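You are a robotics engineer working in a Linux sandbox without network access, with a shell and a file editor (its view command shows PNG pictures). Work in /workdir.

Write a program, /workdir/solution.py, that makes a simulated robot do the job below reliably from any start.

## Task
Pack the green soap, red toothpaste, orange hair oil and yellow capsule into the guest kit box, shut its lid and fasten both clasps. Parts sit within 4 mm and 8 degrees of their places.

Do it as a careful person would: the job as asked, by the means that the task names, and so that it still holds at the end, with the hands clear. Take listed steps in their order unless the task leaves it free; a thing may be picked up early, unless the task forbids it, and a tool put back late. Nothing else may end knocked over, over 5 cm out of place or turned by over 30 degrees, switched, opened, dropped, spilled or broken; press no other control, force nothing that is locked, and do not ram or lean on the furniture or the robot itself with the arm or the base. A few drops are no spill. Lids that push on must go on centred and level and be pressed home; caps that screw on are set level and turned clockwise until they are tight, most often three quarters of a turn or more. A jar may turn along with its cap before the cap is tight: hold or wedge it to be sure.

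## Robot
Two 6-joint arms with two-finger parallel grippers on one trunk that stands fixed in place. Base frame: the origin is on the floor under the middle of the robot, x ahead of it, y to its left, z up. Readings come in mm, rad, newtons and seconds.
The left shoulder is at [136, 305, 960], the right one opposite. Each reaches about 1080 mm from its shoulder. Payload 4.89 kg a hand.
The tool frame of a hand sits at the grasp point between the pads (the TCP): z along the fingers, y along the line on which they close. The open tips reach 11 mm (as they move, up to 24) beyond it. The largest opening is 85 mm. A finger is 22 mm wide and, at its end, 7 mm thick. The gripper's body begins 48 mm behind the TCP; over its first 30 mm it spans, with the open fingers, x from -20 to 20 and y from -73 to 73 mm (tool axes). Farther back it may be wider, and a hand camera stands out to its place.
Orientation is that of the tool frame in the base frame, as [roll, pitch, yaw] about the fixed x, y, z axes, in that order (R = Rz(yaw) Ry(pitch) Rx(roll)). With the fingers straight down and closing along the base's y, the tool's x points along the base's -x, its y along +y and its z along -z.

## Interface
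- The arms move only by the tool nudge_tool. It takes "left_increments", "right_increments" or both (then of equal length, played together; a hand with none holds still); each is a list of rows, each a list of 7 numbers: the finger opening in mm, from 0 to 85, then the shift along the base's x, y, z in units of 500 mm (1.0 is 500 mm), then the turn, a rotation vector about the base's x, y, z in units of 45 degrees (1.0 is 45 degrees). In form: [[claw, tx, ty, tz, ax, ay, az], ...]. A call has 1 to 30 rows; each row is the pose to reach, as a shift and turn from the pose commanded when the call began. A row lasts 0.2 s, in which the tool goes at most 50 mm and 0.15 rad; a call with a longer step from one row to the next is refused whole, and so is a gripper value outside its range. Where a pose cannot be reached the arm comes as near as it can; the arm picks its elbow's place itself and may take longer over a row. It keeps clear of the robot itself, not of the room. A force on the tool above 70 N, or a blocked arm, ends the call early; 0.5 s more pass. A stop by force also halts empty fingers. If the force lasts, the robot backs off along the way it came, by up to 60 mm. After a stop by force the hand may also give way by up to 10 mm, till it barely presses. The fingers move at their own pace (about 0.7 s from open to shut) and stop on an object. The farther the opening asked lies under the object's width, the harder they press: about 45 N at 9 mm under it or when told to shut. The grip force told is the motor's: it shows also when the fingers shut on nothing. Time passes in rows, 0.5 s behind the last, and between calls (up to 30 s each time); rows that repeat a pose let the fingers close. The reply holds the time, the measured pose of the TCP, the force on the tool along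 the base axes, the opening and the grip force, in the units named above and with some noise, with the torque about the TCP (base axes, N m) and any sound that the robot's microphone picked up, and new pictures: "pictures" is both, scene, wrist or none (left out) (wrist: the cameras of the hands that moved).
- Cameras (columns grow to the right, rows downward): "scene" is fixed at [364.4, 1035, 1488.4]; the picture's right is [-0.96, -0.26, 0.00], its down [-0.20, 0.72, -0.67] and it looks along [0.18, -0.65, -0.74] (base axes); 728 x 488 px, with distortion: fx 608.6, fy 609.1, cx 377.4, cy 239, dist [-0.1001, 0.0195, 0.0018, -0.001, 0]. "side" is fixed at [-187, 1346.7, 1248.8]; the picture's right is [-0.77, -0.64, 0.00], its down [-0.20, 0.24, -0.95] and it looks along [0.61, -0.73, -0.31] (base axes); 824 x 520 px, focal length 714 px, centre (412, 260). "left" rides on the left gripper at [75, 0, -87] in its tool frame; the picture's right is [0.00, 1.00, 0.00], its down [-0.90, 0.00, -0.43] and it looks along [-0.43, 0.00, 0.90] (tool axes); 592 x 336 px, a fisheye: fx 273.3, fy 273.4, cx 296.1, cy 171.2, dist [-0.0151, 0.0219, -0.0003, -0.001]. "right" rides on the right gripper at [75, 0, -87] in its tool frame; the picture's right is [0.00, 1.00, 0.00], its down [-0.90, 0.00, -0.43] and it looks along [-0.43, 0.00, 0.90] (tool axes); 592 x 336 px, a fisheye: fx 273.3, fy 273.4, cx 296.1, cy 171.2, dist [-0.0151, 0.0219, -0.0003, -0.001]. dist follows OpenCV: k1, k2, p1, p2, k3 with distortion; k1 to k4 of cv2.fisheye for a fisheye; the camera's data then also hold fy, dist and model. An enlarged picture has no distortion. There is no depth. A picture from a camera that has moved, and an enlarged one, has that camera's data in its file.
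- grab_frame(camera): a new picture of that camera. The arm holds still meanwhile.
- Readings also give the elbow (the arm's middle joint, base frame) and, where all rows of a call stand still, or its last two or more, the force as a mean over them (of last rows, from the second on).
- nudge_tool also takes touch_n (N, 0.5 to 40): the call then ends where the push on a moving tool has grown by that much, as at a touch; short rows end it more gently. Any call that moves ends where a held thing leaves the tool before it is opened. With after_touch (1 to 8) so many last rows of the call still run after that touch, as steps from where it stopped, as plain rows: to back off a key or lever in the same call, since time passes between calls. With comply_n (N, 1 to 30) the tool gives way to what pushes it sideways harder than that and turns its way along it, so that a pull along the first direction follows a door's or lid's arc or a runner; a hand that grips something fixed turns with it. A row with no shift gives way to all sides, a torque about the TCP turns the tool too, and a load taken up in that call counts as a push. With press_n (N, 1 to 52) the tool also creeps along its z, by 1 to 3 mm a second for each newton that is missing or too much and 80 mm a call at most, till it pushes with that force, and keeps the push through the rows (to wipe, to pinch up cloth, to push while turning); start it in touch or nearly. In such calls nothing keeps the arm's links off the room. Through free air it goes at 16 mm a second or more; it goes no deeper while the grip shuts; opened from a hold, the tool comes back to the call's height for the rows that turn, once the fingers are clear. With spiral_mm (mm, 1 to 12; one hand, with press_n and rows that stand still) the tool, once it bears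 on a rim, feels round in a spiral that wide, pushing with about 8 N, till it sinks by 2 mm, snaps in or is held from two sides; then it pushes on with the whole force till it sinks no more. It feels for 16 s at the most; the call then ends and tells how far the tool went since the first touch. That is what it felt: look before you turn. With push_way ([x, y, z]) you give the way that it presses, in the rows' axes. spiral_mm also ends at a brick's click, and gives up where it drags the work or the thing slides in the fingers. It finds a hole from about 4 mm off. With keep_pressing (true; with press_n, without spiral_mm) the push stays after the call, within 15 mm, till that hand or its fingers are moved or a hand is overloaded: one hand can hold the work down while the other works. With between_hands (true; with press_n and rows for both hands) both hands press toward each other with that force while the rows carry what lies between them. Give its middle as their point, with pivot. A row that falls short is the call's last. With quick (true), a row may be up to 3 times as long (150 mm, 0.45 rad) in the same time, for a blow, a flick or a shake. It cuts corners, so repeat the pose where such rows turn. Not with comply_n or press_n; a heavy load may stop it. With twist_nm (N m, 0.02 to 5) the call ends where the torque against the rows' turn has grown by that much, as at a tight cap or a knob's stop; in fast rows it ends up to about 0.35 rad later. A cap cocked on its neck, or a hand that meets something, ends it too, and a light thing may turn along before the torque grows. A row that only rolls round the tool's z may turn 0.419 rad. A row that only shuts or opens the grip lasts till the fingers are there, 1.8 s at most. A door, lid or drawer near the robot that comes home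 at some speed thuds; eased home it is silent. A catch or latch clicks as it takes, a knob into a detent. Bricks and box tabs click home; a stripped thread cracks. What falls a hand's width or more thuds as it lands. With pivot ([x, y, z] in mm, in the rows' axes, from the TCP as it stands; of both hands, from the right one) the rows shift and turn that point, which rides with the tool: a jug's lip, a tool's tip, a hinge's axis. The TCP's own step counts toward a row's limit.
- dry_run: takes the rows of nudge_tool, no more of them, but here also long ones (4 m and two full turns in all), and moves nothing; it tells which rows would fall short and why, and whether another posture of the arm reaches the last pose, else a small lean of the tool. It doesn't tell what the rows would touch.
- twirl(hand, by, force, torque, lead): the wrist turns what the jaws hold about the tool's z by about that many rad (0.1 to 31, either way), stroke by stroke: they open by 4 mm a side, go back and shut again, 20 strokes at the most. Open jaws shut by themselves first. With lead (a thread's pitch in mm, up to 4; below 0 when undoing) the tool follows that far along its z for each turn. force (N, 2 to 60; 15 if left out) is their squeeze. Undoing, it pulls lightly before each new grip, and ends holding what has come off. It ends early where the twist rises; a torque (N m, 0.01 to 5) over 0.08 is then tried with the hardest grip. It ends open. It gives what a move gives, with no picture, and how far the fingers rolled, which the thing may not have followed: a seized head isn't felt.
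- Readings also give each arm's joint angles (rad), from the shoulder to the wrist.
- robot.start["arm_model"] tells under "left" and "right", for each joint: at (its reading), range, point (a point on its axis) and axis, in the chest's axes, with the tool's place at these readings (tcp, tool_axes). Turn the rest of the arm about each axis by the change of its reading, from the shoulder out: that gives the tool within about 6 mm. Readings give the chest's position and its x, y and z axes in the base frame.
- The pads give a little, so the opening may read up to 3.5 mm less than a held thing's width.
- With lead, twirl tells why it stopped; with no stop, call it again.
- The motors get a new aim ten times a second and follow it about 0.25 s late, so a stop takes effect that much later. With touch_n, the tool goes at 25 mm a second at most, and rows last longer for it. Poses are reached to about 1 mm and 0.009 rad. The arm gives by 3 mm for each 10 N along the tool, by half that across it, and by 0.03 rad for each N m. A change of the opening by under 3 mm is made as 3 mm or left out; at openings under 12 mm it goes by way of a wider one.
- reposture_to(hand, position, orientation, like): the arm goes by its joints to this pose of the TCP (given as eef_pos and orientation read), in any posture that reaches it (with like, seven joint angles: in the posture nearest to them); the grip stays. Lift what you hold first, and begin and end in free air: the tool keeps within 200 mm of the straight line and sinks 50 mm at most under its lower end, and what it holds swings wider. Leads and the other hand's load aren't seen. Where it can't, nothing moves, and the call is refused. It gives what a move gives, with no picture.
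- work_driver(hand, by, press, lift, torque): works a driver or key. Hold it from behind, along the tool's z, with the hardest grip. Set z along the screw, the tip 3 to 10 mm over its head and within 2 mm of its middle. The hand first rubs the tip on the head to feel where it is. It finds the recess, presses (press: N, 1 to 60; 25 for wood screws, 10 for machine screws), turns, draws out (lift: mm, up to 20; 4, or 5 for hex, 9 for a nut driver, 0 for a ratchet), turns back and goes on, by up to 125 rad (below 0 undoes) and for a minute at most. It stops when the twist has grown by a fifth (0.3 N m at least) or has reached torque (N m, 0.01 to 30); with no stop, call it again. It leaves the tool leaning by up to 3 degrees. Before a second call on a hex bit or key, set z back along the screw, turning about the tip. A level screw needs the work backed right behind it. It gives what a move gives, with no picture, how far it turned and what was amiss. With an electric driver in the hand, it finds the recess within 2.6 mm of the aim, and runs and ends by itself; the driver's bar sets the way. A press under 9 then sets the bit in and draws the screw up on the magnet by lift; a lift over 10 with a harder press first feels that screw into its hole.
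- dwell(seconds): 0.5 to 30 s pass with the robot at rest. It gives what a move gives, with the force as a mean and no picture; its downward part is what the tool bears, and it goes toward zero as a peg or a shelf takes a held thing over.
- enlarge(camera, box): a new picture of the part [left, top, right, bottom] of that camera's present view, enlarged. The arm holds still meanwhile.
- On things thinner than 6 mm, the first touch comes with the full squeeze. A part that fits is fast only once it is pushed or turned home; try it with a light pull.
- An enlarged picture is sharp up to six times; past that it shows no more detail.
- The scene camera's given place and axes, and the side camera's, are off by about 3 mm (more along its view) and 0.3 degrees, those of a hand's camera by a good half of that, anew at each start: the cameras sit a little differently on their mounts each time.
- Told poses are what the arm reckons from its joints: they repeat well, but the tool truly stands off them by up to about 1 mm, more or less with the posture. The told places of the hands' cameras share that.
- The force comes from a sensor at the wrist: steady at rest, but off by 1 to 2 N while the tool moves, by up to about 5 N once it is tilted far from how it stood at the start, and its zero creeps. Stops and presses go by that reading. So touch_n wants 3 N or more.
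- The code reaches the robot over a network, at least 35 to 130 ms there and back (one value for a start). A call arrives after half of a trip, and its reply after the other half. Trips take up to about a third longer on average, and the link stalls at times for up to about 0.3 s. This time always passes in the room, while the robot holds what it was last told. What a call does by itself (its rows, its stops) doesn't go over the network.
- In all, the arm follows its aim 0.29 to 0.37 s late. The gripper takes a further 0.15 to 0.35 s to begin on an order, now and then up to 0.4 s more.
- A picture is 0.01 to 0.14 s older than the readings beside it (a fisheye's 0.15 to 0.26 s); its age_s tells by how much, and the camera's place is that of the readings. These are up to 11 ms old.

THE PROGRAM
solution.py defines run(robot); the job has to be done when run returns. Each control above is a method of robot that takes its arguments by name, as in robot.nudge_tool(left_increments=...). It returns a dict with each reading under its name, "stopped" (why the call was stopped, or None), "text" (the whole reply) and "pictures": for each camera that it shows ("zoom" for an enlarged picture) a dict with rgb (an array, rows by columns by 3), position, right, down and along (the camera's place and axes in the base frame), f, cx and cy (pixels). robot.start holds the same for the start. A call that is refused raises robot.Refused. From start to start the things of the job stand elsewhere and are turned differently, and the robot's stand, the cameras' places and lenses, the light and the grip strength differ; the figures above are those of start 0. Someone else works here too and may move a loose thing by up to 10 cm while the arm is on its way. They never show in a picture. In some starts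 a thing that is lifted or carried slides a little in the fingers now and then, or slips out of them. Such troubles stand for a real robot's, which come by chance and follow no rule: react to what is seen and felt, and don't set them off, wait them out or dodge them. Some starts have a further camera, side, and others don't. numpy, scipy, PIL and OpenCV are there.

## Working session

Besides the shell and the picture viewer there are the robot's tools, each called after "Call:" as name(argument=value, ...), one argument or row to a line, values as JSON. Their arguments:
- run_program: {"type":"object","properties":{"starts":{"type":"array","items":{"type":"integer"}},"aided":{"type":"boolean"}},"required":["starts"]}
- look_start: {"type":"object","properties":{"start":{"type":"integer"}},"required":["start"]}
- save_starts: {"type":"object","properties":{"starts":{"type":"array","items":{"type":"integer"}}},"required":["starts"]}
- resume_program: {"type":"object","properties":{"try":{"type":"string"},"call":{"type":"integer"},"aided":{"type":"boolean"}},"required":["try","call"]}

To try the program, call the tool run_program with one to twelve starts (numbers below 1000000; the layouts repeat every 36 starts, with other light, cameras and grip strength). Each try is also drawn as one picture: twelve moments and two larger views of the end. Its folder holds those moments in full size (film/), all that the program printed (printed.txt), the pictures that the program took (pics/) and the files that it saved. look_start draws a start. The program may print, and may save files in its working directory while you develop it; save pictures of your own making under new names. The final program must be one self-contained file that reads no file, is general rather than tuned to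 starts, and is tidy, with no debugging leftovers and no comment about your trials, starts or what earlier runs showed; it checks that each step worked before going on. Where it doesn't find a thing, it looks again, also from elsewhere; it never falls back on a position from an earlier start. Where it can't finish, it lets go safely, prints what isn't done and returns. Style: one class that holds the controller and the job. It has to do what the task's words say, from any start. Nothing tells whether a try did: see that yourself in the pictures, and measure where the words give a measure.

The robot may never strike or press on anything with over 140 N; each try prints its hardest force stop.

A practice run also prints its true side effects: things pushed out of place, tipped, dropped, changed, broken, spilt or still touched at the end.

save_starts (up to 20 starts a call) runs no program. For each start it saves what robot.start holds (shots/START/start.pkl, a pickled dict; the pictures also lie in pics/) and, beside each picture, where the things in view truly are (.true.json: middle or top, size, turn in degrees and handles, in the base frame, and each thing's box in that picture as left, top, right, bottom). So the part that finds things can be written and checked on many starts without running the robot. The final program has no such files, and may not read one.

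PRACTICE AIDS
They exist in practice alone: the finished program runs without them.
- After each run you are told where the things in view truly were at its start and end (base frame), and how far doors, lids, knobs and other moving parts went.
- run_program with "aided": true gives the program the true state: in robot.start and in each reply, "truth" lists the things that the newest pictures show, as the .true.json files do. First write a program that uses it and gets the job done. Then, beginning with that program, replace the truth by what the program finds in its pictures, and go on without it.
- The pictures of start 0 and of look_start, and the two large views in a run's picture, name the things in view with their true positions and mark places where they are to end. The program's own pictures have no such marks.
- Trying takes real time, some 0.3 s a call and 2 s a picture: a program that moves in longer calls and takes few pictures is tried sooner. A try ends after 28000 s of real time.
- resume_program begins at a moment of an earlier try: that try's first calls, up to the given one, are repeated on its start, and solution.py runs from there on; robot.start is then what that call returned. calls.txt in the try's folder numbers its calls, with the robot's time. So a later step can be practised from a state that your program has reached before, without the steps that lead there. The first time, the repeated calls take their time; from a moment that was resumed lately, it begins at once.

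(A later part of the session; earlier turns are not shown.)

```bash
cd /workdir; cat src/a_head.py src/a_vis.py src/b_motion.py
```

```text
"""Pack the guest kit box as its leaflet shows, shut the lid and fasten both clasps.

Lengths are in mm and angles in degrees. A pose is a 4 x 4 matrix. The frame of a
thing lies in the middle of its underside, with x along its length; the y axis of
the box points to its hinge.
"""
from itertools import filterfalse, permutations, product
from types import SimpleNamespace as Record

import cv2
import numpy as np
from numpy.linalg import inv, norm
from scipy import ndimage
from scipy.spatial.transform import Rotation

TABLE = 740.0
TABLE_COLOUR = np.array([0.85, 1.0, 1.08])
CRUISE = 190.0
CARRY = 42.0
HANDS = ("left", "right")
DOWN = np.diag([-1.0, 1.0, -1.0, 1.0])

FLOOR = 3.5
RIM = 31.0
LID_TOP = 41.4
HINGE = np.array([0.0, 47.5, 32.0])
CLASPS = (42.0, -42.0)
HALF_OPEN = 65.0
OPEN = 124.0

# The white edges of the clear box: half length, half width, corner radius, height.
BODY_LINES = ((69.6, 41.5, 7.5, 1.0), (74.1, 46.0, 11.0, 30.4))
LID_LINES = ((56.7, 30.6, 3.0, 41.0), (73.1, 45.0, 10.5, 40.5), (74.9, 46.8, 12.0, 32.4))

# The items in packing order.
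#   hue, saturation: the range of its colour, and the least that counts
#   place: where it belongs in the box
#   entry, release, heading: where it passes the rim, where it is let go, and the hand's turn there
#   middle, tips: where the fingertips take it, along its length and over its underside
#   jaws: the openings to approach, to squeeze, that holding it reads, and to let go
# There is no room for a finger between the walls and the capsule or the toothpaste, so the
# one is pushed the last of the way, and the other is let go into its slot from the rim.
ITEMS = {
    "capsule": Record(size=(50, 50, 27), hue=(33, 60), saturation=0.48,
                      place=(45.1, 17.0, FLOOR), entry=(29.0, 7.0), release=(29.0, 7.0, FLOOR), heading=52,
                      middle=0, tips=5.0, jaws=(68, 38, 40.5, 50)),
    "soap": Record(size=(88, 45, 16), hue=(64, 145), saturation=0.24,
                   place=(-25.2, 3.9, FLOOR), entry=(-23.8, 3.6), release=(-25.4, 3.6, FLOOR), heading=0,
                   middle=0, tips=5.0, jaws=(65, 40, 44.8, 48)),
    "toothpaste": Record(size=(110, 21, 19), hue=(-25, 18), saturation=0.24,
                         place=(-8.0, -31.4, FLOOR), entry=(-8.0, -29.0), release=(-8.0, -31.6, 20.5), heading=0,
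                         middle=0, tips=12.0, jaws=(45, 18, 20.7, 30)),
    "hair oil": Record(size=(105, 27, 17), hue=(16, 35), saturation=0.48,
                       place=(-17.5, -4.0, 19.5), entry=(-15.4, -5.5), release=(-17.2, -4.8, 19.5), heading=0,
                       middle=-10, tips=4.5, jaws=(50, 24, 27.2, 33)),
}

# Where the leaflet pictures each item: along the sheet from its middle, and up from its foot.
LEAFLET_MARKS = {
    "toothpaste": ((76, 43), (98, 43), (119, 43), (140, 43), (162, 43), (-78, 69), (-45, 57), (-15, 46), (-67, 177)),
    "capsule": ((156, 87), (176, 87), (166, 77), (166, 97), (15, 68)),
    "soap": ((75, 87), (105, 87), (130, 87), (-63, 191)),
}


def shift(x=0.0, y=0.0, z=0.0):
    pose = np.eye(4)
    pose[:3, 3] = x, y, z
    return pose


def spin(x=0.0, y=0.0, z=0.0):
    pose = np.eye(4)
    pose[:3, :3] = cv2.Rodrigues(np.radians([x, y, z]))[0]
    return pose


def on_table(x, y, yaw):
    return shift(x, y, TABLE) @ spin(z=yaw)


def apply(pose, points):
    return np.asarray(points, float) @ pose[:3, :3].T + pose[:3, 3]


def yaw_of(pose):
    return np.degrees(np.arctan2(pose[1, 0], pose[0, 0]))


def tilt_of(pose):
    return np.degrees(np.arccos(np.clip(pose[2, 2], -1, 1)))


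def wrap(angle, period=360):
    return (angle + period / 2) % period - period / 2


def unit(vectors):
    return vectors / (norm(vectors, axis=-1, keepdims=True) + 1e-9)


def between(start, end):
    """The shift and the rotation vector that lead from one pose to another."""
    turn = Rotation.from_matrix(end[:3, :3] @ start[:3, :3].T)
    return end[:3, 3] - start[:3, 3], turn.as_rotvec(degrees=True)


def distance(points, block):
    """How far points lie outside a block, which is (pose, low corner, high corner); inside it is negative."""
    pose, low, high = block
    local = apply(inv(pose), points)
    outside = np.maximum(np.array(low) - local, local - high)
    return norm(np.maximum(outside, 0), axis=-1) + np.minimum(outside.max(-1), 0)


def tip_reach(width):
    """How far the fingertips stand beyond the TCP at this opening."""
    return np.sqrt(57.5 ** 2 - (width / 2 - 5.5) ** 2) - 33


def lid_pose(angle):
    return shift(*HINGE) @ spin(x=-angle) @ shift(*-HINGE)


def outline(half_x, half_y, radius, z, spacing=4.0):
    """A rounded rectangle as short segments, anticlockwise."""
    angles = np.radians([90 * corner + step for corner in range(4) for step in range(0, 91, 10)])
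    signs = np.repeat([(1, 1), (-1, 1), (-1, -1), (1, -1)], 10, axis=0)
    corners = signs * (half_x - radius, half_y - radius) + radius * np.c_[np.cos(angles), np.sin(angles)]
    return segments(np.c_[corners, np.full(40, z)], spacing)


def segments(corners, spacing):
    """A closed polygon cut into segments of about equal length."""
    ring = np.vstack([corners, corners[:1]])
    way = np.r_[0, np.cumsum(norm(np.diff(ring, axis=0), axis=1))]
    stops = np.linspace(0, way[-1], int(way[-1] / spacing) + 1)
    points = np.stack([np.interp(stops, way, column) for column in ring.T], 1)
    return np.stack([points[:-1], points[1:]], 1)


def corners(*spans):
    return np.array(list(product(*spans)), float)


def coloured_hull(name):
    """Points whose convex hull is the coloured part of an item."""
    around = np.radians(np.arange(0, 360, 15))
    cos, sin = np.cos(around), np.sin(around)
    if name == "capsule":
        return np.vstack([np.c_[r * cos, r * sin, z + 0 * cos] for r, z in ((24.9, 0.5), (18, 15), (14, 23), (9, 27))])
    if name == "soap":
        return np.vstack([corners((-44.3, 44.3), (-20.9, 20.9), (8,)), corners((-29, 29), (-18.5, 18.5), (1, 15))])
    if name == "toothpaste":
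        return np.vstack([corners((-55, 55), (-10.5, 10.5), (19,)), corners((-53, 53), (-10.5, 10.5), (0,))])
    cos, sin = np.sign(cos) * abs(cos) ** 0.6, np.sign(sin) * abs(sin) ** 0.6
    sections = ((-52.3, 11, 6), (-49, 13.1, 8), (9, 13.3, 8), (19, 11.4, 7), (31, 5.5, 4))
    return np.vstack([np.c_[x + 0 * cos, a * cos, 8.5 + b * sin] for x, a, b in sections])


def grid(centre, reach, step):
    """Points at the centre's height, on a square grid round it."""
    span = np.arange(-reach, reach + step / 2, step)
    return centre + corners(span, span, (0,))


def ramp(values, width):
    return np.clip(values / width + 0.5, 0, 1)


def project(view, local):
    """The pixels of points that are given in the camera's frame."""
    return local[..., :2] / np.maximum(local[..., 2:], 1.0) * view.f + view.centre


def sample(image, pixels):
    flat = np.clip(pixels, -9, 9999).astype(np.float32).reshape(len(pixels), -1, 2)
    return cv2.remap(image, flat, None, cv2.INTER_LINEAR).reshape(pixels.shape[:-1] + image.shape[2:])


def nudged(pose, change):
    """A pose changed in its own frame by x, y, yaw and, if given, z, roll and pitch."""
    x, y, yaw, z, roll, pitch = np.r_[change, np.zeros(6 - len(change))]
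    return pose @ shift(x, y, z) @ spin(roll, pitch, yaw)


class GuestKitPacker:
    """The controller and the job. A step that did not work raises RuntimeError."""

    def __init__(self, robot):
        self.robot = robot
        self.readings = dict(robot.start)
        self.cameras = robot.start["pictures"]
        chest = np.array(robot.start["chest position"], float)
        self.shoulder = {hand: chest + robot.start["arm_model"][hand]["point"][0] for hand in HANDS}
        self.mount = {hand: inv(self.tool(hand)) @ self.camera_pose(self.cameras[hand]) for hand in HANDS}
        self.mount_error = {}
        self.gains = dict.fromkeys(self.cameras, (40, 1))
        self.grip = dict.fromkeys(HANDS, 85.0)
        self.hand = self.packer = HANDS[0]
        self.leaflet = self.box = self.station = self.held = self.fallen = None
        self.table_map = np.zeros((240, 140), bool)
        self.lid = 0.0
        self.folds = dict.fromkeys(CLASPS, 95.0)
        self.items = {}
        self.slid = np.zeros(2)
        self.undone = [f"packing the {name}" for name in ITEMS] + ["shutting the lid", "fastening the clasps"]

    # Moving

    def tool(self, hand=None):
        hand = hand or self.hand
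        pose = shift(*self.readings[f"{hand}_eef_pos"])
        pose[:3, :3] = Rotation.from_euler("xyz", self.readings[f"{hand}_orientation"]).as_matrix()
        return pose

    def width(self):
        return self.readings[f"{self.hand}_width"]

    def follow(self, poses, grip=None, step=45.0, turn=8.0, hold=0, **options):
        """Move straight from pose to pose; returns why the move stopped early, if it did."""
        if grip is not None:
            self.grip[self.hand] = float(grip)
        origin = last = self.tool()
        rows = []
        for pose in poses:
            offset, rotation = between(last, pose)
            count = int(max(1, np.ceil(max(norm(offset) / step, norm(rotation) / turn) - 0.01)))
            for part in np.arange(1, count + 1) / count:
                row = spin(*rotation * part) @ last
                row[:3, 3] = last[:3, 3] + offset * part
                rows.append(row)
            last = pose
        rows += rows[-1:] * hold
        for first in range(0, len(rows), 30):
            batch = rows[first:first + 30]
            steps = [between(origin, row) for row in batch]
            increments = [np.r_[self.grip[self.hand], d / 500, r / 45].tolist() for d, r in steps]
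            self.readings.update(self.robot.nudge_tool(**{f"{self.hand}_increments": increments}, **options))
            if self.readings["stopped"]:
                break
            origin = batch[-1]
        return self.readings["stopped"]

    def move(self, *poses, **options):
        """A move that has to arrive."""
        stopped = self.follow(poses, **options)
        offset, rotation = between(self.tool(), poses[-1])
        if stopped or norm(offset) > 5 or norm(rotation) > 3:
            raise RuntimeError(stopped or "the hand fell short")

    def feel(self, pose, step, force):
        """Move down to a pose till a touch that comes twice at one height; returns whether there was one."""
        height = np.inf
        while self.follow([pose], step=step, touch_n=force):
            if self.held and self.width() < ITEMS[self.held.name].jaws[1] + 0.7:
                raise RuntimeError(f"the {self.held.name} slipped")
            if self.tool()[2, 3] > height - 1:
                return True
            height, step = self.tool()[2, 3], min(step, 2)
        return False

    def lower(self, pose, slack=2.0):
        """Move down to a pose gently; a touch more than slack above it is a failure."""
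        if self.follow([pose], step=5, touch_n=5) and self.tool()[2, 3] > pose[2, 3] + 1:
            self.feel(pose, 3, 5)
        if self.tool()[2, 3] > pose[2, 3] + slack:
            raise RuntimeError("the hand met something on its way down")

    def jaws(self, width):
        self.follow([self.tool()], grip=width, hold=3)

    def rise(self, height):
        self.move(shift(z=height) @ self.tool(), step=15)

    def travel(self, goal, grip=None):
        """Go to a pose round whatever stands in the way."""
        grip = self.grip[self.hand] if grip is None else grip
        self.move(*self.route(goal, grip), grip=grip, hold=1)

    def park(self):
        """Lift the hand and draw it in before its shoulder."""
        outward = np.sign(self.shoulder[self.hand][1])
        rest = shift(*self.shoulder[self.hand] + (320, 10 * outward, 150)) @ DOWN
        if self.leaflet is None:
            self.follow([shift(z=max(0, rest[2, 3] - self.tool()[2, 3])) @ self.tool(), rest], hold=1)
        else:
            self.travel(rest, 85)

    def use(self, hand):
        if hand != self.hand:
            self.park()
            self.hand = hand

    # Reach and room

    def posture(self, hand, poses):
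        """The elbow-up inverse kinematics of a stack of tool poses."""
        shoulder = self.shoulder[hand]
        sideways = -134 * np.sign(shoulder[1])
        across, along = poses[:, :3, 0], poses[:, :3, 2]
        wrist = poses[:, :3, 3] - 242 * along
        x, y, _ = (wrist - shoulder).T
        azimuth = np.arctan2(y, x) - np.arcsin(np.clip(sideways / np.hypot(x, y), -1, 1))
        ahead = np.stack([np.cos(azimuth), np.sin(azimuth), 0 * x], 1)
        normal = np.cross((0, 0, 1), ahead)
        link = unit(np.cross(along, normal))
        forearm = wrist - 100 * link - sideways * normal - shoulder
        span = norm(forearm, axis=1)
        slope = (np.arctan2(forearm[:, 2], (forearm * ahead).sum(1))
                 + np.arccos(np.clip((425 ** 2 + span ** 2 - 392 ** 2) / (850 * span), -1, 1)))
        elbow = 425 * (np.cos(slope)[:, None] * ahead + np.outer(np.sin(slope), (0, 0, 1)))
        roll = np.arctan2((np.cross(link, across) * along).sum(1), -(link * across).sum(1))
        links = [wrist - 100 * link] + [shoulder + forearm + (elbow - forearm) * k / 5 for k in range(6)]
        return Record(azimuth=np.degrees(azimuth), roll=np.degrees(roll), span=span, links=np.stack(links, 1))

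    def spheres(self, hand, poses, width, load=None):
        """Centres (pose by sphere) and radii of spheres that cover the hand, its load and the arm."""
        half, tip = width / 2, tip_reach(width)
        finger = [(7, half + 4, tip - 4, 4), (4, half + 8, tip - 18, 9), (0, half + 13, tip - 34, 14),
                  (0, half + 19, tip - 50, 16), (0, 46 + half / 3, -62, 18)]
        balls = [(a * x, b * y, z, r) for x, y, z, r in finger for a in (1, -1)[:1 + (x > 0)] for b in (1, -1)]
        balls += [(0, 0, -90, 42), (0, 0, -135, 45), (0, 0, -185, 45), (0, 0, -242, 58),
                  (78, 0, -95, 28), (50, 0, -120, 22), (-48, 0, -115, 26)]
        if load:
            length, breadth, height = ITEMS[load.name].size
            spots = corners(np.linspace(8 - length / 2, length / 2 - 8, 4), (8 - breadth / 2, breadth / 2 - 8), (10,))
            balls += [(*spot, 10) for spot in apply(load.pose, spots)]
        balls = np.array(balls)
        centres = balls[:, :3] @ poses[:, :3, :3].transpose(0, 2, 1) + poses[:, None, :3, 3]
        links = self.posture(hand, poses).links
        return np.concatenate([centres, links], 1), np.r_[balls[:, 3], 62, 70, 48, 48, 48, 55, 75]

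    def room(self, poses, width, blocks, hand=None, load=None):
        """For each tool pose, the least margin to the arm's limits, the other arm and the blocks."""
        hand, poses = hand or self.hand, np.array(poses)
        arm = self.posture(hand, poses)
        centres, radii = self.spheres(hand, poses, width, load)
        margins = [812 - arm.span, arm.span - 160, 2 * (171 - abs(arm.roll))]
        return np.min(margins + [(distance(centres, block) - radii).min(1) for block in blocks], axis=0)

    def fixed_blocks(self, hand=None):
        """The leaflet, the wall behind it and the resting arm."""
        idle = self.shoulder[HANDS[(hand or self.hand) == HANDS[0]]]
        return [(self.leaflet @ spin(x=60), (-220, -5, -12), (220, 315, 8)),
                (self.leaflet, (-220, 60, 0), (220, 200, 100)),
                (self.leaflet, (-2000, 200, -500), (2000, 900, 2000)),
                (shift(*idle), (100, -115, 120), (390, 115, 500))]

    def box_blocks(self, box, lid):
        """The box and its lid with the clasps; a half-open lid has one of them folded in."""
        return [(box, (-76, -48, 0), (76, 50, 32)),
                (box @ lid_pose(lid), (-77, -70, 31), (77, 48, 43)),
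                (box @ lid_pose(lid), (34, -64, 18), (50, -46, 36))]

    def hollow_box_blocks(self):
        """The walls of the box and its lid."""
        walls = [(self.box @ spin(z=turn), low, high) for turn in (0, 180)
                 for low, high in (((-75, 43.5, 0), (75, 47, RIM)), ((71.5, -47, 0), (75, 47, RIM)))]
        return walls + self.box_blocks(self.box, self.lid)[1:]

    def item_blocks(self, but=None):
        sizes = {name: np.array(ITEMS[name].size) for name in self.items if name != but}
        return [(self.items[name], size * (-0.5, -0.5, 0) - 2, size * (0.5, 0.5, 1) + 2)
                for name, size in sizes.items()]

    def all_blocks(self, but=None):
        box = [] if self.box is None else self.box_blocks(self.box, self.lid)
        return self.fixed_blocks() + box + self.item_blocks(but)

    def roomiest(self, options, width, blocks, hand=None):
        """Of several lists of poses, the first with ample room, else the one with most: index and room."""
        rooms = [min(12, self.room(poses, width, blocks, hand).min()) for poses in options]
        return int(np.argmax(rooms)), max(rooms)

    def choose(self, options, width, what):
        """Of several lists of poses in the box's frame, the one to work with."""
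        index, room = self.roomiest([self.box @ poses for poses in options], width, self.fixed_blocks())
        if room < -4:
            raise RuntimeError(f"there is no room to {what}")
        return options[index]

    def path(self, start, goal, bends, shares):
        """Rows from start over bends to goal, with these shares of the turn done at the bends."""
        ends = np.array([start, goal])
        arm = self.posture(self.hand, ends)
        axes = np.cross((0, 0, -1), ends[:, :3, 2])
        leans = unit(axes) * np.degrees(np.arccos(np.clip(-ends[:, 2, 2:3], -1, 1)))
        first, last = (yaw_of(spin(*-lean) @ end @ DOWN) for lean, end in zip(leans, ends))
        by_joints = np.diff(arm.roll + arm.azimuth)[0]
        turn = by_joints + wrap(last - first - by_joints)
        keys = np.c_[np.vstack([start[:3, 3], *bends, goal[:3, 3]]), np.r_[0, shares, 1]]
        steps = np.diff(keys, axis=0)
        sweep = np.hypot(turn, norm(leans[1] - leans[0]))
        counts = np.ceil(np.maximum(norm(steps[:, :3], axis=1) / (24 if self.held else 44),
                                    steps[:, 3] * sweep / (6 if self.held else 7.5)) + 1e-6)
        times = np.r_[0, np.cumsum(counts)]
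        rows = np.stack([np.interp(np.arange(1, times[-1] + 1), times, column) for column in keys.T], 1)
        share = rows[:, 3:]
        rotations = (Rotation.from_rotvec(leans[0] + share * (leans[1] - leans[0]), degrees=True)
                     * Rotation.from_rotvec((first + share * turn) * (0, 0, 1), degrees=True))
        poses = np.tile(np.eye(4), (len(rows), 1, 1))
        poses[:, :3, :3], poses[:, :3, 3] = rotations.as_matrix() @ DOWN[:3, :3], rows[:, :3]
        return poses

    def plans(self, start, goal):
        """Ways from one pose to another as (bends, shares), the shortest first; a load stays low over bare table."""
        a, b = start[:3, 3], goal[:3, 3]
        middle = (a + b) / 2 if self.box is None else self.box[:3, 3]
        ring = [middle[:2] + radius * spin(z=angle)[:2, 0]
                for radius in (110, 160, 210, 270) for angle in range(0, 360, 30)]
        detours = [[]] + [[spot] for spot in ring]
        detours += [pair for pair in permutations(ring if self.held else ring[24:36], 2)
                    if 100 < norm(pair[0] - pair[1]) < 260]
        risk = np.zeros(self.table_map.shape)
        if self.held:
            blocks = self.box_blocks(self.box, self.lid) + self.item_blocks(self.held.name)
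            risk = np.maximum(0, 3 - self.inland(blocks) / 14)
        level = max(a[2], b[2])
        plans = []
        for height in {level, level + 15, max(level, TABLE + CRUISE), max(level, TABLE + 320)}:
            raised = np.array([shift(z=height - pose[2, 3]) @ pose for pose in (start, goal)])
            excess = self.posture(self.hand, raised).span - 805
            drawn_in = np.clip(1.4 * excess, 0, height - np.array([a[2], b[2]]))
            ends = raised[:, :2, 3] + drawn_in[:, None] * unit(self.shoulder[self.hand][:2] - raised[:, :2, 3])
            for detour in detours:
                bends = np.array([(*spot, height) for spot in [ends[0], *detour, ends[1]]])
                lengths = norm(np.diff(np.vstack([a, bends, b]), axis=0), axis=1) + 1
                cost = lengths.sum() + lengths[1:-1] @ risk[self.cell(np.linspace(bends[:-1], bends[1:], 16))].mean(1)
                cost += 25 * (height - level) * bool(self.held)
                even = np.r_[0, np.cumsum(lengths[1:-1])] / np.cumsum(lengths[1:-1])[-1]
                plans.append((cost, bends, even))
                if detour:
                    plans += [(cost + 30, bends, np.ceil(even)), (cost + 30, bends, np.floor(even))]
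        return [plan[1:] for plan in sorted(plans, key=lambda plan: plan[0])]

    def route(self, goal, grip):
        """The rows of the first clear way to a pose."""
        start = self.tool()
        blocks = self.all_blocks(self.held and self.held.name)
        width = max(grip, self.width())
        at_ends = self.room([start, goal], width, blocks, load=self.held)
        best, most = None, -np.inf
        for bends, shares in self.plans(start, goal):
            poses = self.path(start, goal, bends, shares)
            away = norm(poses[:, None, :3, 3] - np.array([start, goal])[:, :3, 3], axis=2)
            wanted = np.minimum(6, (at_ends - 2 + 0.04 * away).min(1))
            spare = (self.room(poses, width, blocks, load=self.held) - wanted).min()
            if spare > most:
                best, most = poses, spare
            if spare >= 0:
                break
        if most < -6:
            raise RuntimeError("there is no clear way for the hand")
        return best
```

```bash
cd /workdir; cat src/c_see.py src/c_fit.py; sed -n 1,200p src/c_things.py
```

```text
    # Pictures

    def camera_pose(self, picture):
        pose = shift(*picture["position"])
        pose[:3, :3] = np.transpose([picture["right"], picture["down"], picture["along"]])
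        return pose

    def look(self, camera, points=None, with_leaflet=False):
        """A new view, enlarged to hold these points. The leaflet's pictures of the items are left out of it."""
        lens = self.cameras[camera]
        size = np.array(lens["rgb"].shape[1::-1])
        low, high = np.zeros(2), size
        if points is not None:
            pose = self.tool(camera) @ self.mount[camera] if camera in HANDS else self.camera_pose(lens)
            local = apply(inv(pose), points)
            angle = np.arctan2(norm(local[:, :2], axis=1), local[:, 2])
            radius = np.minimum(angle, 0.9) if camera in HANDS else np.tan(np.minimum(angle, 1.2))
            pixels = unit(local[:, :2]) * radius[:, None] * lens["f"] + (lens["cx"], lens["cy"])
            low = np.clip(pixels.min(0), 0, size - 100)
            high = np.clip(pixels.max(0), low + 100, size)
        reply = self.robot.enlarge(camera=camera, box=[int(value) for value in (*low, *high)])
        view = self.view_of(camera, reply["pictures"]["zoom"])
        if not with_leaflet:
            self.hide(view, apply(self.leaflet @ spin(x=60), corners((-215, 215), range(8, 330, 20), (0,))))
        return view

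    def view_of(self, camera, picture):
        """A picture with its camera, its colours, and the mask of what the robot does not hide."""
        rgb = np.asarray(picture["rgb"], np.float32)
        view = Record(pose=self.camera_pose(picture) @ self.mount_error.get(camera, np.eye(4)), f=picture["f"],
                      centre=np.array([picture["cx"], picture["cy"]]) - 0.5, rgb=rgb,
                      free=np.ones(rgb.shape[:2], np.uint8))
        for hand in HANDS:
            if hand == camera:
                self.hide_fingers(view, hand)
            elif camera not in HANDS:
                centres, radii = self.spheres(hand, self.tool(hand)[None], 85)
                for centre, radius in zip(centres[0], radii):
                    self.hide(view, centre + 0.8 * radius * corners(*[(-1, 1)] * 3))
        self.set_colours(view, 1 if self.leaflet is None else self.balance(camera, view))
        return view

    def balance(self, camera, view):
        """The gains that undo a camera's colour cast, from the view that showed it the most bare table."""
        points = apply(self.leaflet, corners(range(-400, 281, 10), range(-340, -10, 10), (0,)))
        if self.box is not None:
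            points = points[norm(points - self.box[:3, 3], axis=1) > 95]
        pixels = project(view, apply(inv(view.pose), points))
        pixels = pixels[sample(view.free, pixels) > 0]
        if len(pixels) > self.gains[camera][0]:
            gains = TABLE_COLOUR / (np.median(sample(view.rgb, pixels), axis=0) + 0.1)
            self.gains[camera] = len(pixels), np.clip(gains / gains[1], 0.7, 1.4)
        return self.gains[camera][1]

    def set_colours(self, view, gains):
        rgb = view.rgb * np.float32(gains)
        hue, view.saturation, view.value = cv2.split(cv2.cvtColor(cv2.GaussianBlur(rgb, (0, 0), 0.7), cv2.COLOR_RGB2HSV))
        view.hue, view.white = wrap(hue - 120) + 120, np.log(rgb.min(2) + 25)

    def hide(self, view, points):
        """Mark the hull of these points as a part of the view that tells nothing."""
        local = apply(inv(view.pose), points)
        local = local[local[:, 2] > 5]
        if len(local) > 2:
            cv2.fillConvexPoly(view.free, cv2.convexHull(project(view, local).round().astype(np.int32)), 0)

    def hide_fingers(self, view, hand):
        half = self.readings[f"{hand}_width"] / 2
        tip = tip_reach(2 * half)
        pad = ((half - 0.5, tip + 1), (half + 9, tip + 1), (half + 17, tip - 10), (half + 20, tip - 36),
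               (half - 0.5, tip - 38))
        links = ((half + 2, tip - 34), (half + 34, tip - 40), (half + 42, tip - 55), (70, -72), (8, -72))
        palm = ((0, -62), (45, -62), (45, -85), (0, -85))
        for side, (section, depth) in product((1, -1), ((pad, 12), (links, 19), (palm, 24))):
            self.hide(view, apply(self.tool(hand), [(x, side * y, z) for y, z in section for x in (-depth, depth)]))

    def hide_item(self, view, name, pose):
        length, breadth, height = ITEMS[name].size
        lines = [outline(length / 2 + 1, breadth / 2 + 1, 24 if name == "capsule" else 1, z)[:, 0] for z in (2, height - 2)]
        self.hide(view, apply(pose, np.vstack(lines)))

    def ground(self, view, mask, height):
        """The points at a height over the table that the marked pixels show."""
        rays = np.c_[(np.c_[columns, rows] - view.centre) / view.f, np.ones(len(rows))] @ view.pose[:3, :3].T
        rays = rays[rays[:, 2] < -0.1]
        return view.pose[:3, 3] + rays * (TABLE + height - view.pose[2, 3]) / rays[:, 2:]

    def scale(self, view, point):
        """Pixels per mm at a point."""
        return view.f / max(80, apply(inv(view.pose), point)[2])

    def colour(self, view, name):
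        """How much each pixel has the colour of an item, from 0 to 1; glare pales a colour and shifts its hue."""
        item = ITEMS[name]
        inside = np.minimum(view.hue - item.hue[0], item.hue[1] - view.hue) + 35 * np.maximum(0, 0.55 - view.saturation)
        return ramp(inside, 4) * ramp(view.saturation - item.saturation, 0.16) * ramp(view.value - 14, 10) * view.free

    def blue(self, view):
        inside = np.minimum(view.hue - 165, 255 - view.hue)
        return ramp(inside, 10) * ramp(view.saturation - 0.08, 0.06) * ramp(view.value - 50, 20) * view.free

    def ridges(self, view, point, blur):
        """Thin white lines near a point, widened by blur (mm); clutter counts against itself."""
        scale = self.scale(view, point)
        size = 2 * int(max(2, 2.5 * scale)) + 1
        lines = cv2.morphologyEx(cv2.GaussianBlur(view.white, (0, 0), 0.7), cv2.MORPH_TOPHAT, np.ones((size, size)))
        lines = np.clip((lines - 0.03) / 0.12, 0, 1) * view.free
        return cv2.GaussianBlur(lines, (0, 0), blur * scale) - 0.7 * cv2.blur(lines, (3 * size, 3 * size))

    def best_pose(self, view, layers, spots, yaws):
        """Of upright poses at these spots, the one whose points lie best on the layers (image, points, weight)."""
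        camera = inv(view.pose)
        origins = apply(camera, spots).astype(np.float32)[:, None]
        scores = np.zeros((len(yaws), len(spots)))
        for (index, yaw), (image, points, weight) in product(enumerate(yaws), layers):
            turned = (points @ (camera @ spin(z=yaw))[:3, :3].T).astype(np.float32)
            scores[index] += weight * sample(image, project(view, origins + turned)).mean(1)
        turn, spot = np.unravel_index(np.argmax(scores), scores.shape)
        return shift(*spots[spot]) @ spin(z=yaws[turn]), scores.max()

    def thinned(self, points, step):
        """One spot on the table's level for each grid cell that holds a point, the fullest cells first."""
        cells, counts = np.unique((points[:, :2] / step).round(), axis=0, return_counts=True)
        cells = cells[np.argsort(-counts)[:8000]]
        return np.c_[cells * step, np.full(len(cells), TABLE)]
    # Fitting models to edges

    def match_edges(self, part, state, reach):
        """Seek the edge of each segment of a part up to reach mm to either side."""
        view = part.view
        local = apply(part.pose(state), part.segments)
        ends = project(view, local)
        scale = view.f / np.maximum(local[..., 2].mean(1), 20)
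        normals = unit(ends[:, 1] - ends[:, 0])[:, ::-1] * (1, -1)
        normals *= np.sign(((ends[:, 0] - ends.mean((0, 1))) * normals).sum())
        grain = max(0.2, 0.3 / np.median(scale))
        offsets = np.arange(-int(reach / grain) - 10, int(reach / grain) + 11) * grain
        across = offsets[:, None] * (normals * scale[:, None])[:, None]
        lines = [across + (ends[:, :1] * share + ends[:, 1:] * (1 - share)) for share in (0.2, 0.5, 0.8)]
        profile = ndimage.gaussian_filter1d(sum(sample(part.image, line) for line in lines) / 3, 2.0, axis=1)
        if part.ridge:
            strength = profile - np.maximum(np.roll(profile, 8, 1), np.roll(profile, -8, 1))
            strength = np.where(profile >= ndimage.maximum_filter1d(profile, 7, axis=1) - 0.03, strength, 0) / 0.08
        else:
            strength = (np.roll(profile, 3, 1) - np.roll(profile, -3, 1)) / 0.25
        free = ndimage.minimum_filter1d(sample(view.free, lines[1]), 13, axis=1) > 0
        strength = np.where(abs(offsets) <= reach, strength, 0)
        peaks = (strength >= ndimage.maximum_filter1d(strength, 9, axis=1)) & (strength > 1) & free
        best = np.argmax(peaks * np.minimum(strength, 3) / (1 + 2 * (offsets / reach) ** 2), axis=1)
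        found = peaks.any(1)
        return Record(part=part, points=part.segments.mean(1)[found], normals=(normals / scale[:, None])[found],
                      pixels=lines[1][np.arange(len(best)), best][found], visible=free[:, len(offsets) // 2].sum())

    def fit(self, parts, spread, reaches=(5, 3, 2, 1.2), state=None):
        """Least squares on edges. parts(state) lists what is to be seen, spread is the prior of the state.

        Returns the state, its uncertainty and the share of the visible segments that lie on an edge.
        """
        spread = np.array(spread, float)
        state = np.zeros(len(spread)) if state is None else np.array(state, float)
        for reach in reaches:
            matches = [self.match_edges(part, state, reach) for part in parts(state)]

            def misses(trial):
                return np.concatenate([((project(m.part.view, apply(m.part.pose(trial), m.points)) - m.pixels)
                                        * m.normals).sum(1) for m in matches])

            for tolerance in reach * np.array([1, 0.5, 0.3, 0.3]):
                miss = misses(state)
                slopes = np.stack([(misses(state + step) - miss) / 0.01 for step in 0.01 * np.eye(len(state))], 1)
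                weighted = slopes.T / (1 + (miss / tolerance) ** 2) ** 2
                information = weighted @ slopes + np.diag(spread ** -2)
                state = state - np.linalg.solve(information, weighted @ miss + state / spread ** 2)
        share = (abs(misses(state)) < reach / 2).sum() / max(20, sum(m.visible for m in matches))
        return Record(state=state, doubt=np.sqrt(np.diag(inv(information))), share=share)

    # The leaflet and the table

    def match_leaflet(self, view):
        """The leaflet's pose by the items pictured on it, starting from the largest toothpaste; or None."""
        spots = self.thinned(self.ground(view, self.colour(view, "toothpaste") * (view.value > 70) > 0.7, 37), 8)
        if not len(spots):
            return None
        foot = shift(-119, -21.5)
        sheet = foot @ spin(x=60)
        paper = ramp(view.white - np.log(125), 0.3) * (1 - self.blue(view))
        layers = [(cv2.GaussianBlur(self.colour(view, name), (0, 0), 1),
                   apply(sheet, np.pad(marks, ((0, 0), (0, 1)))), 1) for name, marks in LEAFLET_MARKS.items()]
        layers += [(paper, apply(sheet, corners(range(-190, 200, 38), (16, 245), (0,))), 1),
                   (self.blue(view), corners(range(-310, 80, 38), (-36,), (0,)), 1)]
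        pose, _ = self.best_pose(view, layers, spots, np.arange(0, 360, 3))
        pose, score = self.best_pose(view, layers, grid(pose[:3, 3], 12, 2), yaw_of(pose) + np.arange(-4, 4.5, 0.5))
        return pose @ foot if score > 3.2 else None

    def find_leaflet(self, view):
        """The view's colour cast is not known yet, so a warm and a cool one are tried as well."""
        for warmth in (1, 1.15, 0.9, 1.3):
            self.set_colours(view, (1 / warmth, 1, warmth))
            self.leaflet = self.match_leaflet(view)
            if self.leaflet is not None:
                return self.fit_leaflet([view], (14, 8, 5))

    def fit_leaflet(self, views, reaches):
        """Set the leaflet by the edges of its white sheet."""
        start = self.leaflet
        edges = apply(spin(x=60) @ shift(y=157), outline(210, 150.5, 1, 0, 12))
        parts = [Record(view=view, image=view.white, ridge=False, segments=edges,
                        pose=lambda state, view=view: inv(view.pose) @ nudged(start, state)) for view in views]
        self.leaflet = nudged(start, self.fit(lambda _: parts, (2, 2, 0.5), reaches).state)

    def map_table(self, view):
        """Add the blue top that this view shows before the leaflet to the map of the table."""
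        rows, columns = np.indices(self.table_map.shape)
        points = np.stack([10 * columns + 5, 10 * rows - 1195, np.full(rows.shape, TABLE)], -1)
        along, behind, _ = np.moveaxis(apply(inv(self.leaflet), points), -1, 0)
        stand = (abs(along) < 210) & (behind > -25) & (behind < 190)
        blue = sample(self.blue(view), project(view, apply(inv(view.pose), points))) > 0.6
        labels, _ = ndimage.label(ndimage.binary_opening(blue & (behind < 190)) | stand | self.table_map)
        top = labels == labels[stand].max(initial=-1)
        self.table_map |= ndimage.binary_fill_holes(ndimage.binary_closing(top, iterations=9))

    def cell(self, spots):
        """The index of a spot, or of many, in the map of the table."""
        cells = np.clip(np.asarray(spots)[..., 1::-1] / 10 + (120, 0), 0, np.array(self.table_map.shape) - 1)
        return tuple(cells.astype(int).T)

    def before_leaflet(self, points):
        """Those of the points that are over the table near the leaflet."""
        return points[self.table_map[self.cell(points)] & (norm(points - self.leaflet[:3, 3], axis=1) < 700)]

    def inland(self, blocks=()):
        """For each cell of the map, its distance from the table's edge and from these blocks."""
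        bare = self.table_map.astype(np.uint8)
        for pose, low, high in blocks:
            rows, columns = self.cell(apply(pose, corners(*zip(low, high))))
            cv2.fillConvexPoly(bare, cv2.convexHull(np.int32(np.c_[columns, rows])), 0)
        return 10 * ndimage.distance_transform_edt(bare)

    # The box

    def box_points(self, margin):
        """Points round the box and its lid, for framing a picture."""
        body = corners((-76 - margin, 76 + margin), (-50 - margin, 50 + margin), (0, 32))
        lid = apply(lid_pose(self.lid), corners((-76 - margin / 2, 76 + margin / 2), (-72,), (41,)))
        return apply(self.box, body if self.held else np.vstack([body, lid]))

    def box_parts(self, view, pose):
        """The lines to fit; pose(state) is the box in the camera's frame. A shut lid's edges blur with the rim."""
        beneath = Record(**{**vars(view), "free": view.free.copy()})
        for name in filter(self.in_box, self.items):
            self.hide_item(beneath, name, self.items[name])
        lines = ((beneath, BODY_LINES[0]), (view, LID_LINES[0] if self.lid < 1 else BODY_LINES[1]))
        return [Record(view=seen, image=view.white, ridge=True, pose=pose, segments=outline(*line))
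                for seen, line in lines]

    def match_box(self, view, spots, yaws, blur):
        """The pose among these at which the box's lines lie best on white ones, and how well they do."""
        body = np.vstack([outline(*line, 6 * blur)[:, 0] for line in BODY_LINES])
        lid = np.vstack([outline(*line, 6 * blur)[:, 0] for line in LID_LINES[:2]])
        image = self.ridges(view, spots.mean(0), blur)
        return self.best_pose(view, [(image, body, 1), (image, apply(lid_pose(self.lid), lid), 1 if self.lid < 1 else 0.3)],
                              spots, yaws)

    def clasp_contrast(self, view, box, distances, height):
        """How much whiter than its surroundings each clasp is at these distances before the box's middle."""
        points = corners(CLASPS, distances, (-3, 3, -13, 13))
        points = np.c_[points[:, 0] + points[:, 2], -points[:, 1], np.full(len(points), height)]
        white = sample(view.white, project(view, apply(inv(view.pose) @ box, points))).reshape(2, -1, 4)
        return white[..., :2].mean(2) - white[..., 2:].mean(2)

    def find_box(self, view):
        """The box's pose as a view from afar shows it, or None."""
        middle = apply(self.leaflet, (0, -150, 0))
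        size = int(70 * self.scale(view, middle))
        density = cv2.blur(np.maximum(self.ridges(view, middle, 2), 0) * (view.saturation < 0.3), (size, size))
        spots = self.thinned(self.before_leaflet(self.ground(view, density > 0.02, 25)), 5)
        if not len(spots):
            return None
        pose, _ = self.match_box(view, spots, np.arange(0, 180 if self.lid < 1 else 360, 4), 2.5)
        pose, score = self.match_box(view, grid(pose[:3, 3], 12, 1.5), yaw_of(pose) + np.arange(-6, 7), 1.2)
        if score < (0.42 if self.lid < 1 else 0.25):
            return None
        ways = [pose, pose @ spin(z=180)]
        if self.box is not None:
            return min(ways, key=lambda way: abs(wrap(yaw_of(way) - yaw_of(self.box))))
        return self.clasps_first([view], pose)

    def clasps_first(self, views, pose):
        """Of the two ways round, the one that has the open clasps at the front."""
        return max((pose, pose @ spin(z=180)),
                   key=lambda way: sum(self.clasp_contrast(view, way, (56, 60, 64), 39).mean() for view in views))

    def fit_box(self, view, starts):
        """The box's exact pose near one of these rough ones, or None if its lines are not there."""
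        best, most = None, 0.4
        for start in starts:
            parts = self.box_parts(view, lambda state: inv(view.pose) @ nudged(start, state))
            result = self.fit(lambda _: parts, (5, 5, 3), (3, 2, 1.2) if self.hand in self.mount_error else (4, 3, 2.5))
            if result.share > most and result.doubt.max() < 0.7:
                best, most = nudged(start, result.state), result.share
        return best

    def locate_box(self, view, reach, turn):
        """Find the box near where it was last seen; returns whether it is there."""
        def matched(pose, span, step, turns, blur):
            return self.match_box(view, grid(pose[:3, 3], span, step), yaw_of(pose) + turns, blur)[0]

        rough = matched(self.box, reach, 4, np.arange(-turn, turn + 1, 3), 2)
        pose = self.fit_box(view, [self.box] + [matched(near, 6, 1.5, np.arange(-3, 4), 1) for near in (self.box, rough)])
        if pose is not None:
            self.set_box(pose)
        return pose is not None

    def set_box(self, pose):
        """The box has moved to this pose, and what lies in it with it."""
        for name in self.items:
            if self.in_box(name):
                self.items[name] = pose @ inv(self.box) @ self.items[name]
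        self.box = pose

    def measure_lid(self, view):
        """Take the lid's angle from the lines that the body does not explain; in doubt it stays as it is."""
        camera = inv(view.pose) @ self.box
        image = self.ridges(view, self.box[:3, 3], 0.8)
        body = [project(view, apply(camera, outline(*line)[:, 0])).round().astype(np.int32) for line in BODY_LINES]
        cv2.polylines(image, body, True, 0, int(4 * self.scale(view, self.box[:3, 3])) + 1)
        lines = np.vstack([outline(*line)[:, 0] for line in LID_LINES + LID_LINES[:1]])
        angles = np.arange(0, 171, 0.5)
        scores = sample(image, project(view, np.array([apply(camera @ lid_pose(a), lines) for a in angles]))).mean(1)
        best = np.argmax(scores * np.where(abs(angles - self.lid) < 6, 1.5, 1))
        if scores[best] > 0.1:
            self.lid = angles[best] * (angles[best] > 2.5)

    # The items

    def item_parts(self, name, view, start):
        """parts(state) for an item's coloured silhouette; the state is how far it lies from a pose."""
        hull = coloured_hull(name)
        size = 2 * int(1.3 * self.scale(view, start[:3, 3])) + 1
        image = cv2.morphologyEx(self.colour(view, name), cv2.MORPH_CLOSE, np.ones((size, size)))
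        solid = np.maximum(image, ndimage.binary_erosion(ndimage.binary_fill_holes(image > 0.5), iterations=2))

        def pose(state):
            return inv(view.pose) @ nudged(start, state)

        label = Record(view=view, image=1 - image, ridge=False, pose=pose,
                       segments=outline(24, 10.2, 0.5, 15.2, 2.5) - (18.8, 0, 0))

        def parts(state):
            pixels = project(view, apply(pose(state), hull)).astype(np.float32)
            ring = hull[cv2.convexHull(pixels, returnPoints=False).ravel()]
            silhouette = Record(view=view, image=solid, ridge=False, segments=segments(ring, 2.5), pose=pose)
            return [silhouette, label] if name == "hair oil" else [silhouette]

        return parts

    def match_item(self, view, name, spots, yaws):
        """The pose among these that has the item's colour inside and none round it, and how well it does."""
        length, breadth, height = ITEMS[name].size
        if name == "hair oil":
            inside = np.vstack([corners((-48, -44, 14, 18), (-7, 0, 7), (12,)), corners((24, 29), (0,), (11,))])
        else:
            inset = 9 if name == "capsule" else 5
            inside = outline(length / 2 - inset, breadth / 2 - inset, 15 if name == "capsule" else 1, 11, 8)[:, 0]
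        ray = view.pose[:3, 3] - spots.mean(0)
        margin = 5 + 0.4 * height * norm(ray[:2]) / ray[2]
        ring = outline(length / 2 + margin, breadth / 2 + margin, 29 if name == "capsule" else 5, height / 2, 10)[:, 0]
        image = cv2.GaussianBlur(self.colour(view, name), (0, 0), 1.5 * self.scale(view, spots.mean(0)))
        return self.best_pose(view, [(image, inside, 1), (image, ring, -1.5)], spots, yaws)

    def find_item(self, view, name):
        """The item's pose wherever on the table a view shows it, or None."""
        spots = self.thinned(self.before_leaflet(self.ground(view, self.colour(view, name) > 0.6, 11)), 3)
        if not len(spots):
            return None
        if name == "hair oil":
```

```bash
cd /workdir; sed -n 200,402p src/c_things.py
```

```text
        if name == "hair oil":
            spots = self.thinned((spots[:, None] + grid(np.zeros(3), 14, 7)).reshape(-1, 3), 3)
        pose, score = self.match_item(view, name, spots, np.arange(0, 1 if name == "capsule" else 360, 6))
        return pose if score > 0.4 else None

    def fit_item(self, views, name, starts, flat=True):
        """The best fit of an item near one of these rough poses: its pose and the share of its outline that is there."""
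        turn = 0.01 if name == "capsule" else 5
        spread, reaches = ((5, 5, turn), (6, 4, 2.5, 2)) if flat else ((9, 9, turn, 9, 9, 9), (16, 12, 9, 6, 4, 2.5, 2))
        best = Record(pose=starts[0], share=0)
        for start in starts:
            models = [self.item_parts(name, view, start) for view in views]
            result = self.fit(lambda state: [part for parts in models for part in parts(state)], spread, reaches)
            if result.share > best.share and result.doubt[:2].max() < 1:
                best = Record(pose=nudged(start, result.state), share=result.share)
        return best

    def laid_flat(self, name):
        """The pose that an item has if it lies flat where it was last known."""
        known = self.items[name]
        return shift(z=ITEMS[name].place[2] * self.in_box(name)) @ on_table(*known[:2, 3], yaw_of(known))

    def locate_item(self, view, name):
        """Find an item lying flat near where it was last known; returns how far from there it is."""
        known = self.laid_flat(name)
        turns = {"capsule": np.zeros(1), "hair oil": np.r_[-24:25:3, 156:205:3]}.get(name, np.r_[-24:25:3])
        start, score = self.match_item(view, name, grid(known[:3, 3], 26, 2), yaw_of(known) + turns)
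        found = self.fit_item([view], name, [known, start])
        if score < 0.35 or found.share < 0.45:
            return np.inf
        self.items[name] = found.pose
        return norm(between(known, found.pose))

    # Looking

    def look_from(self, spot, heading=None, height=CRUISE, back=20):
        """Bring the hand's camera over a spot, turned as near to a heading as there is room for."""
        if heading is None:
            heading = yaw_of(self.tool() @ DOWN)
        sideways = np.cross(unit((spot - self.shoulder[self.hand]) * (1, 1, 0)), (0, 0, 1))
        poses = [shift(*spot[:2], TABLE) @ spin(*sideways * lean) @ spin(z=heading + turn) @ shift(back, 0, height) @ DOWN
                 for turn in (0, 30, -30, 60, -60, 90, -90, 135, -135, 180) for lean in (0, 8, -8, 16, 25)]
        rooms = self.room(poses, 85, self.all_blocks())
        self.travel(poses[np.argmax(np.minimum(rooms, 10))], None if self.held else 85)

    def overviews(self):
        """Views of the whole table from the fixed cameras, then from the raised hands."""
        for camera in ("scene", "side"):
            if camera in self.cameras:
                if self.leaflet is None:
                    self.find_leaflet(self.look(camera, with_leaflet=True))
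                if self.leaflet is not None:
                    yield self.look(camera, apply(self.leaflet, corners((-480, 380), (-400, 60), (0,))))
        working = self.hand
        for (lean, turn), self.hand in product(((25, 45), (25, 0), (10, -45), (10, 90), (40, 30)), HANDS):
            rest = self.tool()
            inward = -np.sign(self.shoulder[self.hand][1])
            self.follow([shift(*rest[:3, 3]) @ spin(z=turn * inward) @ spin(y=-lean) @ DOWN], hold=2)
            field = apply(self.tool(), corners((-80, 150), (-380, 380), (350,)))
            if self.leaflet is None:
                self.find_leaflet(self.look(self.hand, field, with_leaflet=True))
            view = None if self.leaflet is None else self.look(self.hand, field)
            self.follow([rest])
            self.hand = working
            if view:
                yield view

    def survey(self, wanted=("box", *ITEMS)):
        """With the arms out of the way, look from one place after another till these things are found."""
        missing = list(wanted)
        if not missing:
            return
        self.park()
        for view in self.overviews():
            self.map_table(view)
            for name in list(missing):
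                pose = self.find_box(view) if name == "box" else self.find_item(view, name)
                if pose is None:
                    continue
                missing.remove(name)
                if name != "box":
                    self.items[name] = pose
                elif self.box is None:
                    self.box = pose
                else:
                    self.set_box(pose)
            if not missing:
                return
        raise RuntimeError("not found: " + ", ".join(missing))

    def see_item(self, name):
        """Find an item from just above it; returns how far it is from where it was last known."""
        length, breadth, height = ITEMS[name].size
        field = corners((-length / 2 - 30, length / 2 + 30), (-breadth / 2 - 30, breadth / 2 + 30), (0, height))
        return self.locate_item(self.look(self.hand, apply(self.items[name], field)), name)

    def examine_item(self, name):
        """Look from two sides round where an item was last known; returns whether it is there, flat or not."""
        spot, views = self.items[name][:3, 3], []
        for _ in range(2):
            self.look_from(spot, yaw_of(self.tool() @ DOWN) + 120, back=0)
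            views.append(self.look(self.hand, grid(spot, 150, 150)))
            if name != "hair oil":
                self.hide_item(views[-1], "hair oil", self.items["hair oil"])
        starts = [self.items[name]] + [self.find_item(view, name) for view in views]
        free = self.fit_item(views, name, [start for start in starts if start is not None], flat=False)
        if free.share < 0.4:
            return False
        self.items[name] = free.pose
        flat = self.fit_item(views, name, [self.laid_flat(name)])
        if flat.share > 0.8 * free.share:
            self.items[name] = flat.pose
        return True

    def search_item(self, name):
        """Look for an item round the place where it was last known, then on the whole table."""
        if not self.examine_item(name):
            self.survey([name])
            if not self.examine_item(name):
                raise RuntimeError(f"it is not clear how the {name} lies")

    def see_load(self, view):
        """Learn how far the held item has slid along the fingers; more than a little is a failure."""
        name, start = self.held.name, self.tool() @ self.held.pose
        spread = (6, 6, 0.01, 3) if name == "capsule" else (6, 1, 1, 3, 0.01, 5)
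        result = self.fit(self.item_parts(name, view, start), spread, (9, 5, 3, 2))
        if result.share < 0.4 or abs(result.state[3:]).max() > 6 or norm(result.state[:2]) > 8:
            raise RuntimeError(f"the {name} has slid in the fingers")
        if norm(result.state[:2]) > 2.5:
            self.held.pose = nudged(self.held.pose, result.state[:2])

    def see_box(self):
        """Find the box from where the hand is; returns whether it is about where it was."""
        view = self.look(self.hand, self.box_points(12))
        if self.held:
            self.see_load(view)
            self.hide_item(view, self.held.name, self.tool() @ self.held.pose)
        known = self.box
        return self.locate_box(view, 8, 3) and norm(between(known, self.box)) < 8

    def view_box(self, heading=None, height=CRUISE):
        """A view of the box from above, not edge-on to its lid; a box that is not there is looked for."""
        for _ in range(3):
            behind = 25 - 25 * self.tool()[:3, 0] @ self.box[:3, 1] if 20 < self.lid < 100 else 0
            self.look_from(apply(self.box, (0, behind, 0)), heading, height)
            view = self.look(self.hand, self.box_points(25))
            if self.locate_box(view, 28, 9):
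                return view
            self.look_from(self.box[:3, 3], height=280)
            if not self.locate_box(self.look(self.hand, grid(self.box[:3, 3], 190, 190)), 120, 45):
                self.survey(["box"])
        raise RuntimeError("the box was not found")

    def inspect_box(self):
        """Look at the box, its lid and what lies open to view in it; what is not as expected gets a closer look."""
        view = self.view_box()
        self.measure_lid(view)
        if self.lid < 100 or self.held:
            return
        for name in filter(self.in_box, reversed(ITEMS)):
            if name != "soap" or not self.in_box("hair oil"):
                known = self.items[name]
                moved = self.locate_item(view, name)
                if moved > 4 or moved > 2 and not self.in_place(name, 2):
                    self.items[name] = known
                    self.search_item(name)
                self.hide_item(view, name, self.items[name])

    def inspect_clasp(self, clasp):
        """Seen from right above, an open clasp stands out from the front wall and a fastened one does not."""
        spot = apply(self.box, (clasp, -52, 25))
        self.look_from(spot, height=150, back=62)
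        contrast = self.clasp_contrast(self.look(self.hand, grid(spot, 45, 90)), self.box, (55, 56, 64), 25)
        *near, far = contrast[CLASPS.index(clasp)]
        self.folds[clasp] = 0.0 if np.mean(near) < 0.12 else 30.0 if far < 0.12 else 95.0

    def review(self):
        """After a mishap, look again at the box, at what has fallen and at the items on the table."""
        fallen, self.fallen = self.fallen, None
        self.survey(name for name in ITEMS if name != fallen and not self.in_box(name))
        self.use(self.packer)
        self.inspect_box()
        if fallen:
            self.search_item(fallen)

    def calibrate(self):
        """Learn how the hand's camera sits on its mount, from three views of the box; they also place the leaflet."""
        if self.hand in self.mount_error:
            return
        views, leaflet_views = [], []
        azimuth = self.posture(self.hand, np.array([self.box @ DOWN])).azimuth[0]
        for turn, height in ((0, 230), (90, 130), (-90, 160)):
            views.append(self.view_box(azimuth + turn, height))
            foot = apply(self.leaflet, corners((-220, 0, 220), (-20, 60), (0, 100)))
            leaflet_views.append(self.look(self.hand, foot, with_leaflet=True))
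        box = self.box if self.mount_error else self.clasps_first(views, self.box)
        parts = [part for view in views for part in self.box_parts(
            view, lambda state, view=view: inv(nudged(view.pose, state[3:])) @ nudged(box, state[:3]))]
        result = self.fit(lambda _: parts, (9, 9, 5, 5, 5, 0.5, 7, 0.5, 0.5), (8, 6, 4, 3, 2, 1.2, 1.2))
        if result.share < 0.55:
            raise RuntimeError("the views of the box do not agree")
        self.box, self.mount_error[self.hand] = nudged(box, result.state[:3]), nudged(np.eye(4), result.state[3:])
        self.fit_leaflet(leaflet_views, (22, 14, 8, 5))
```

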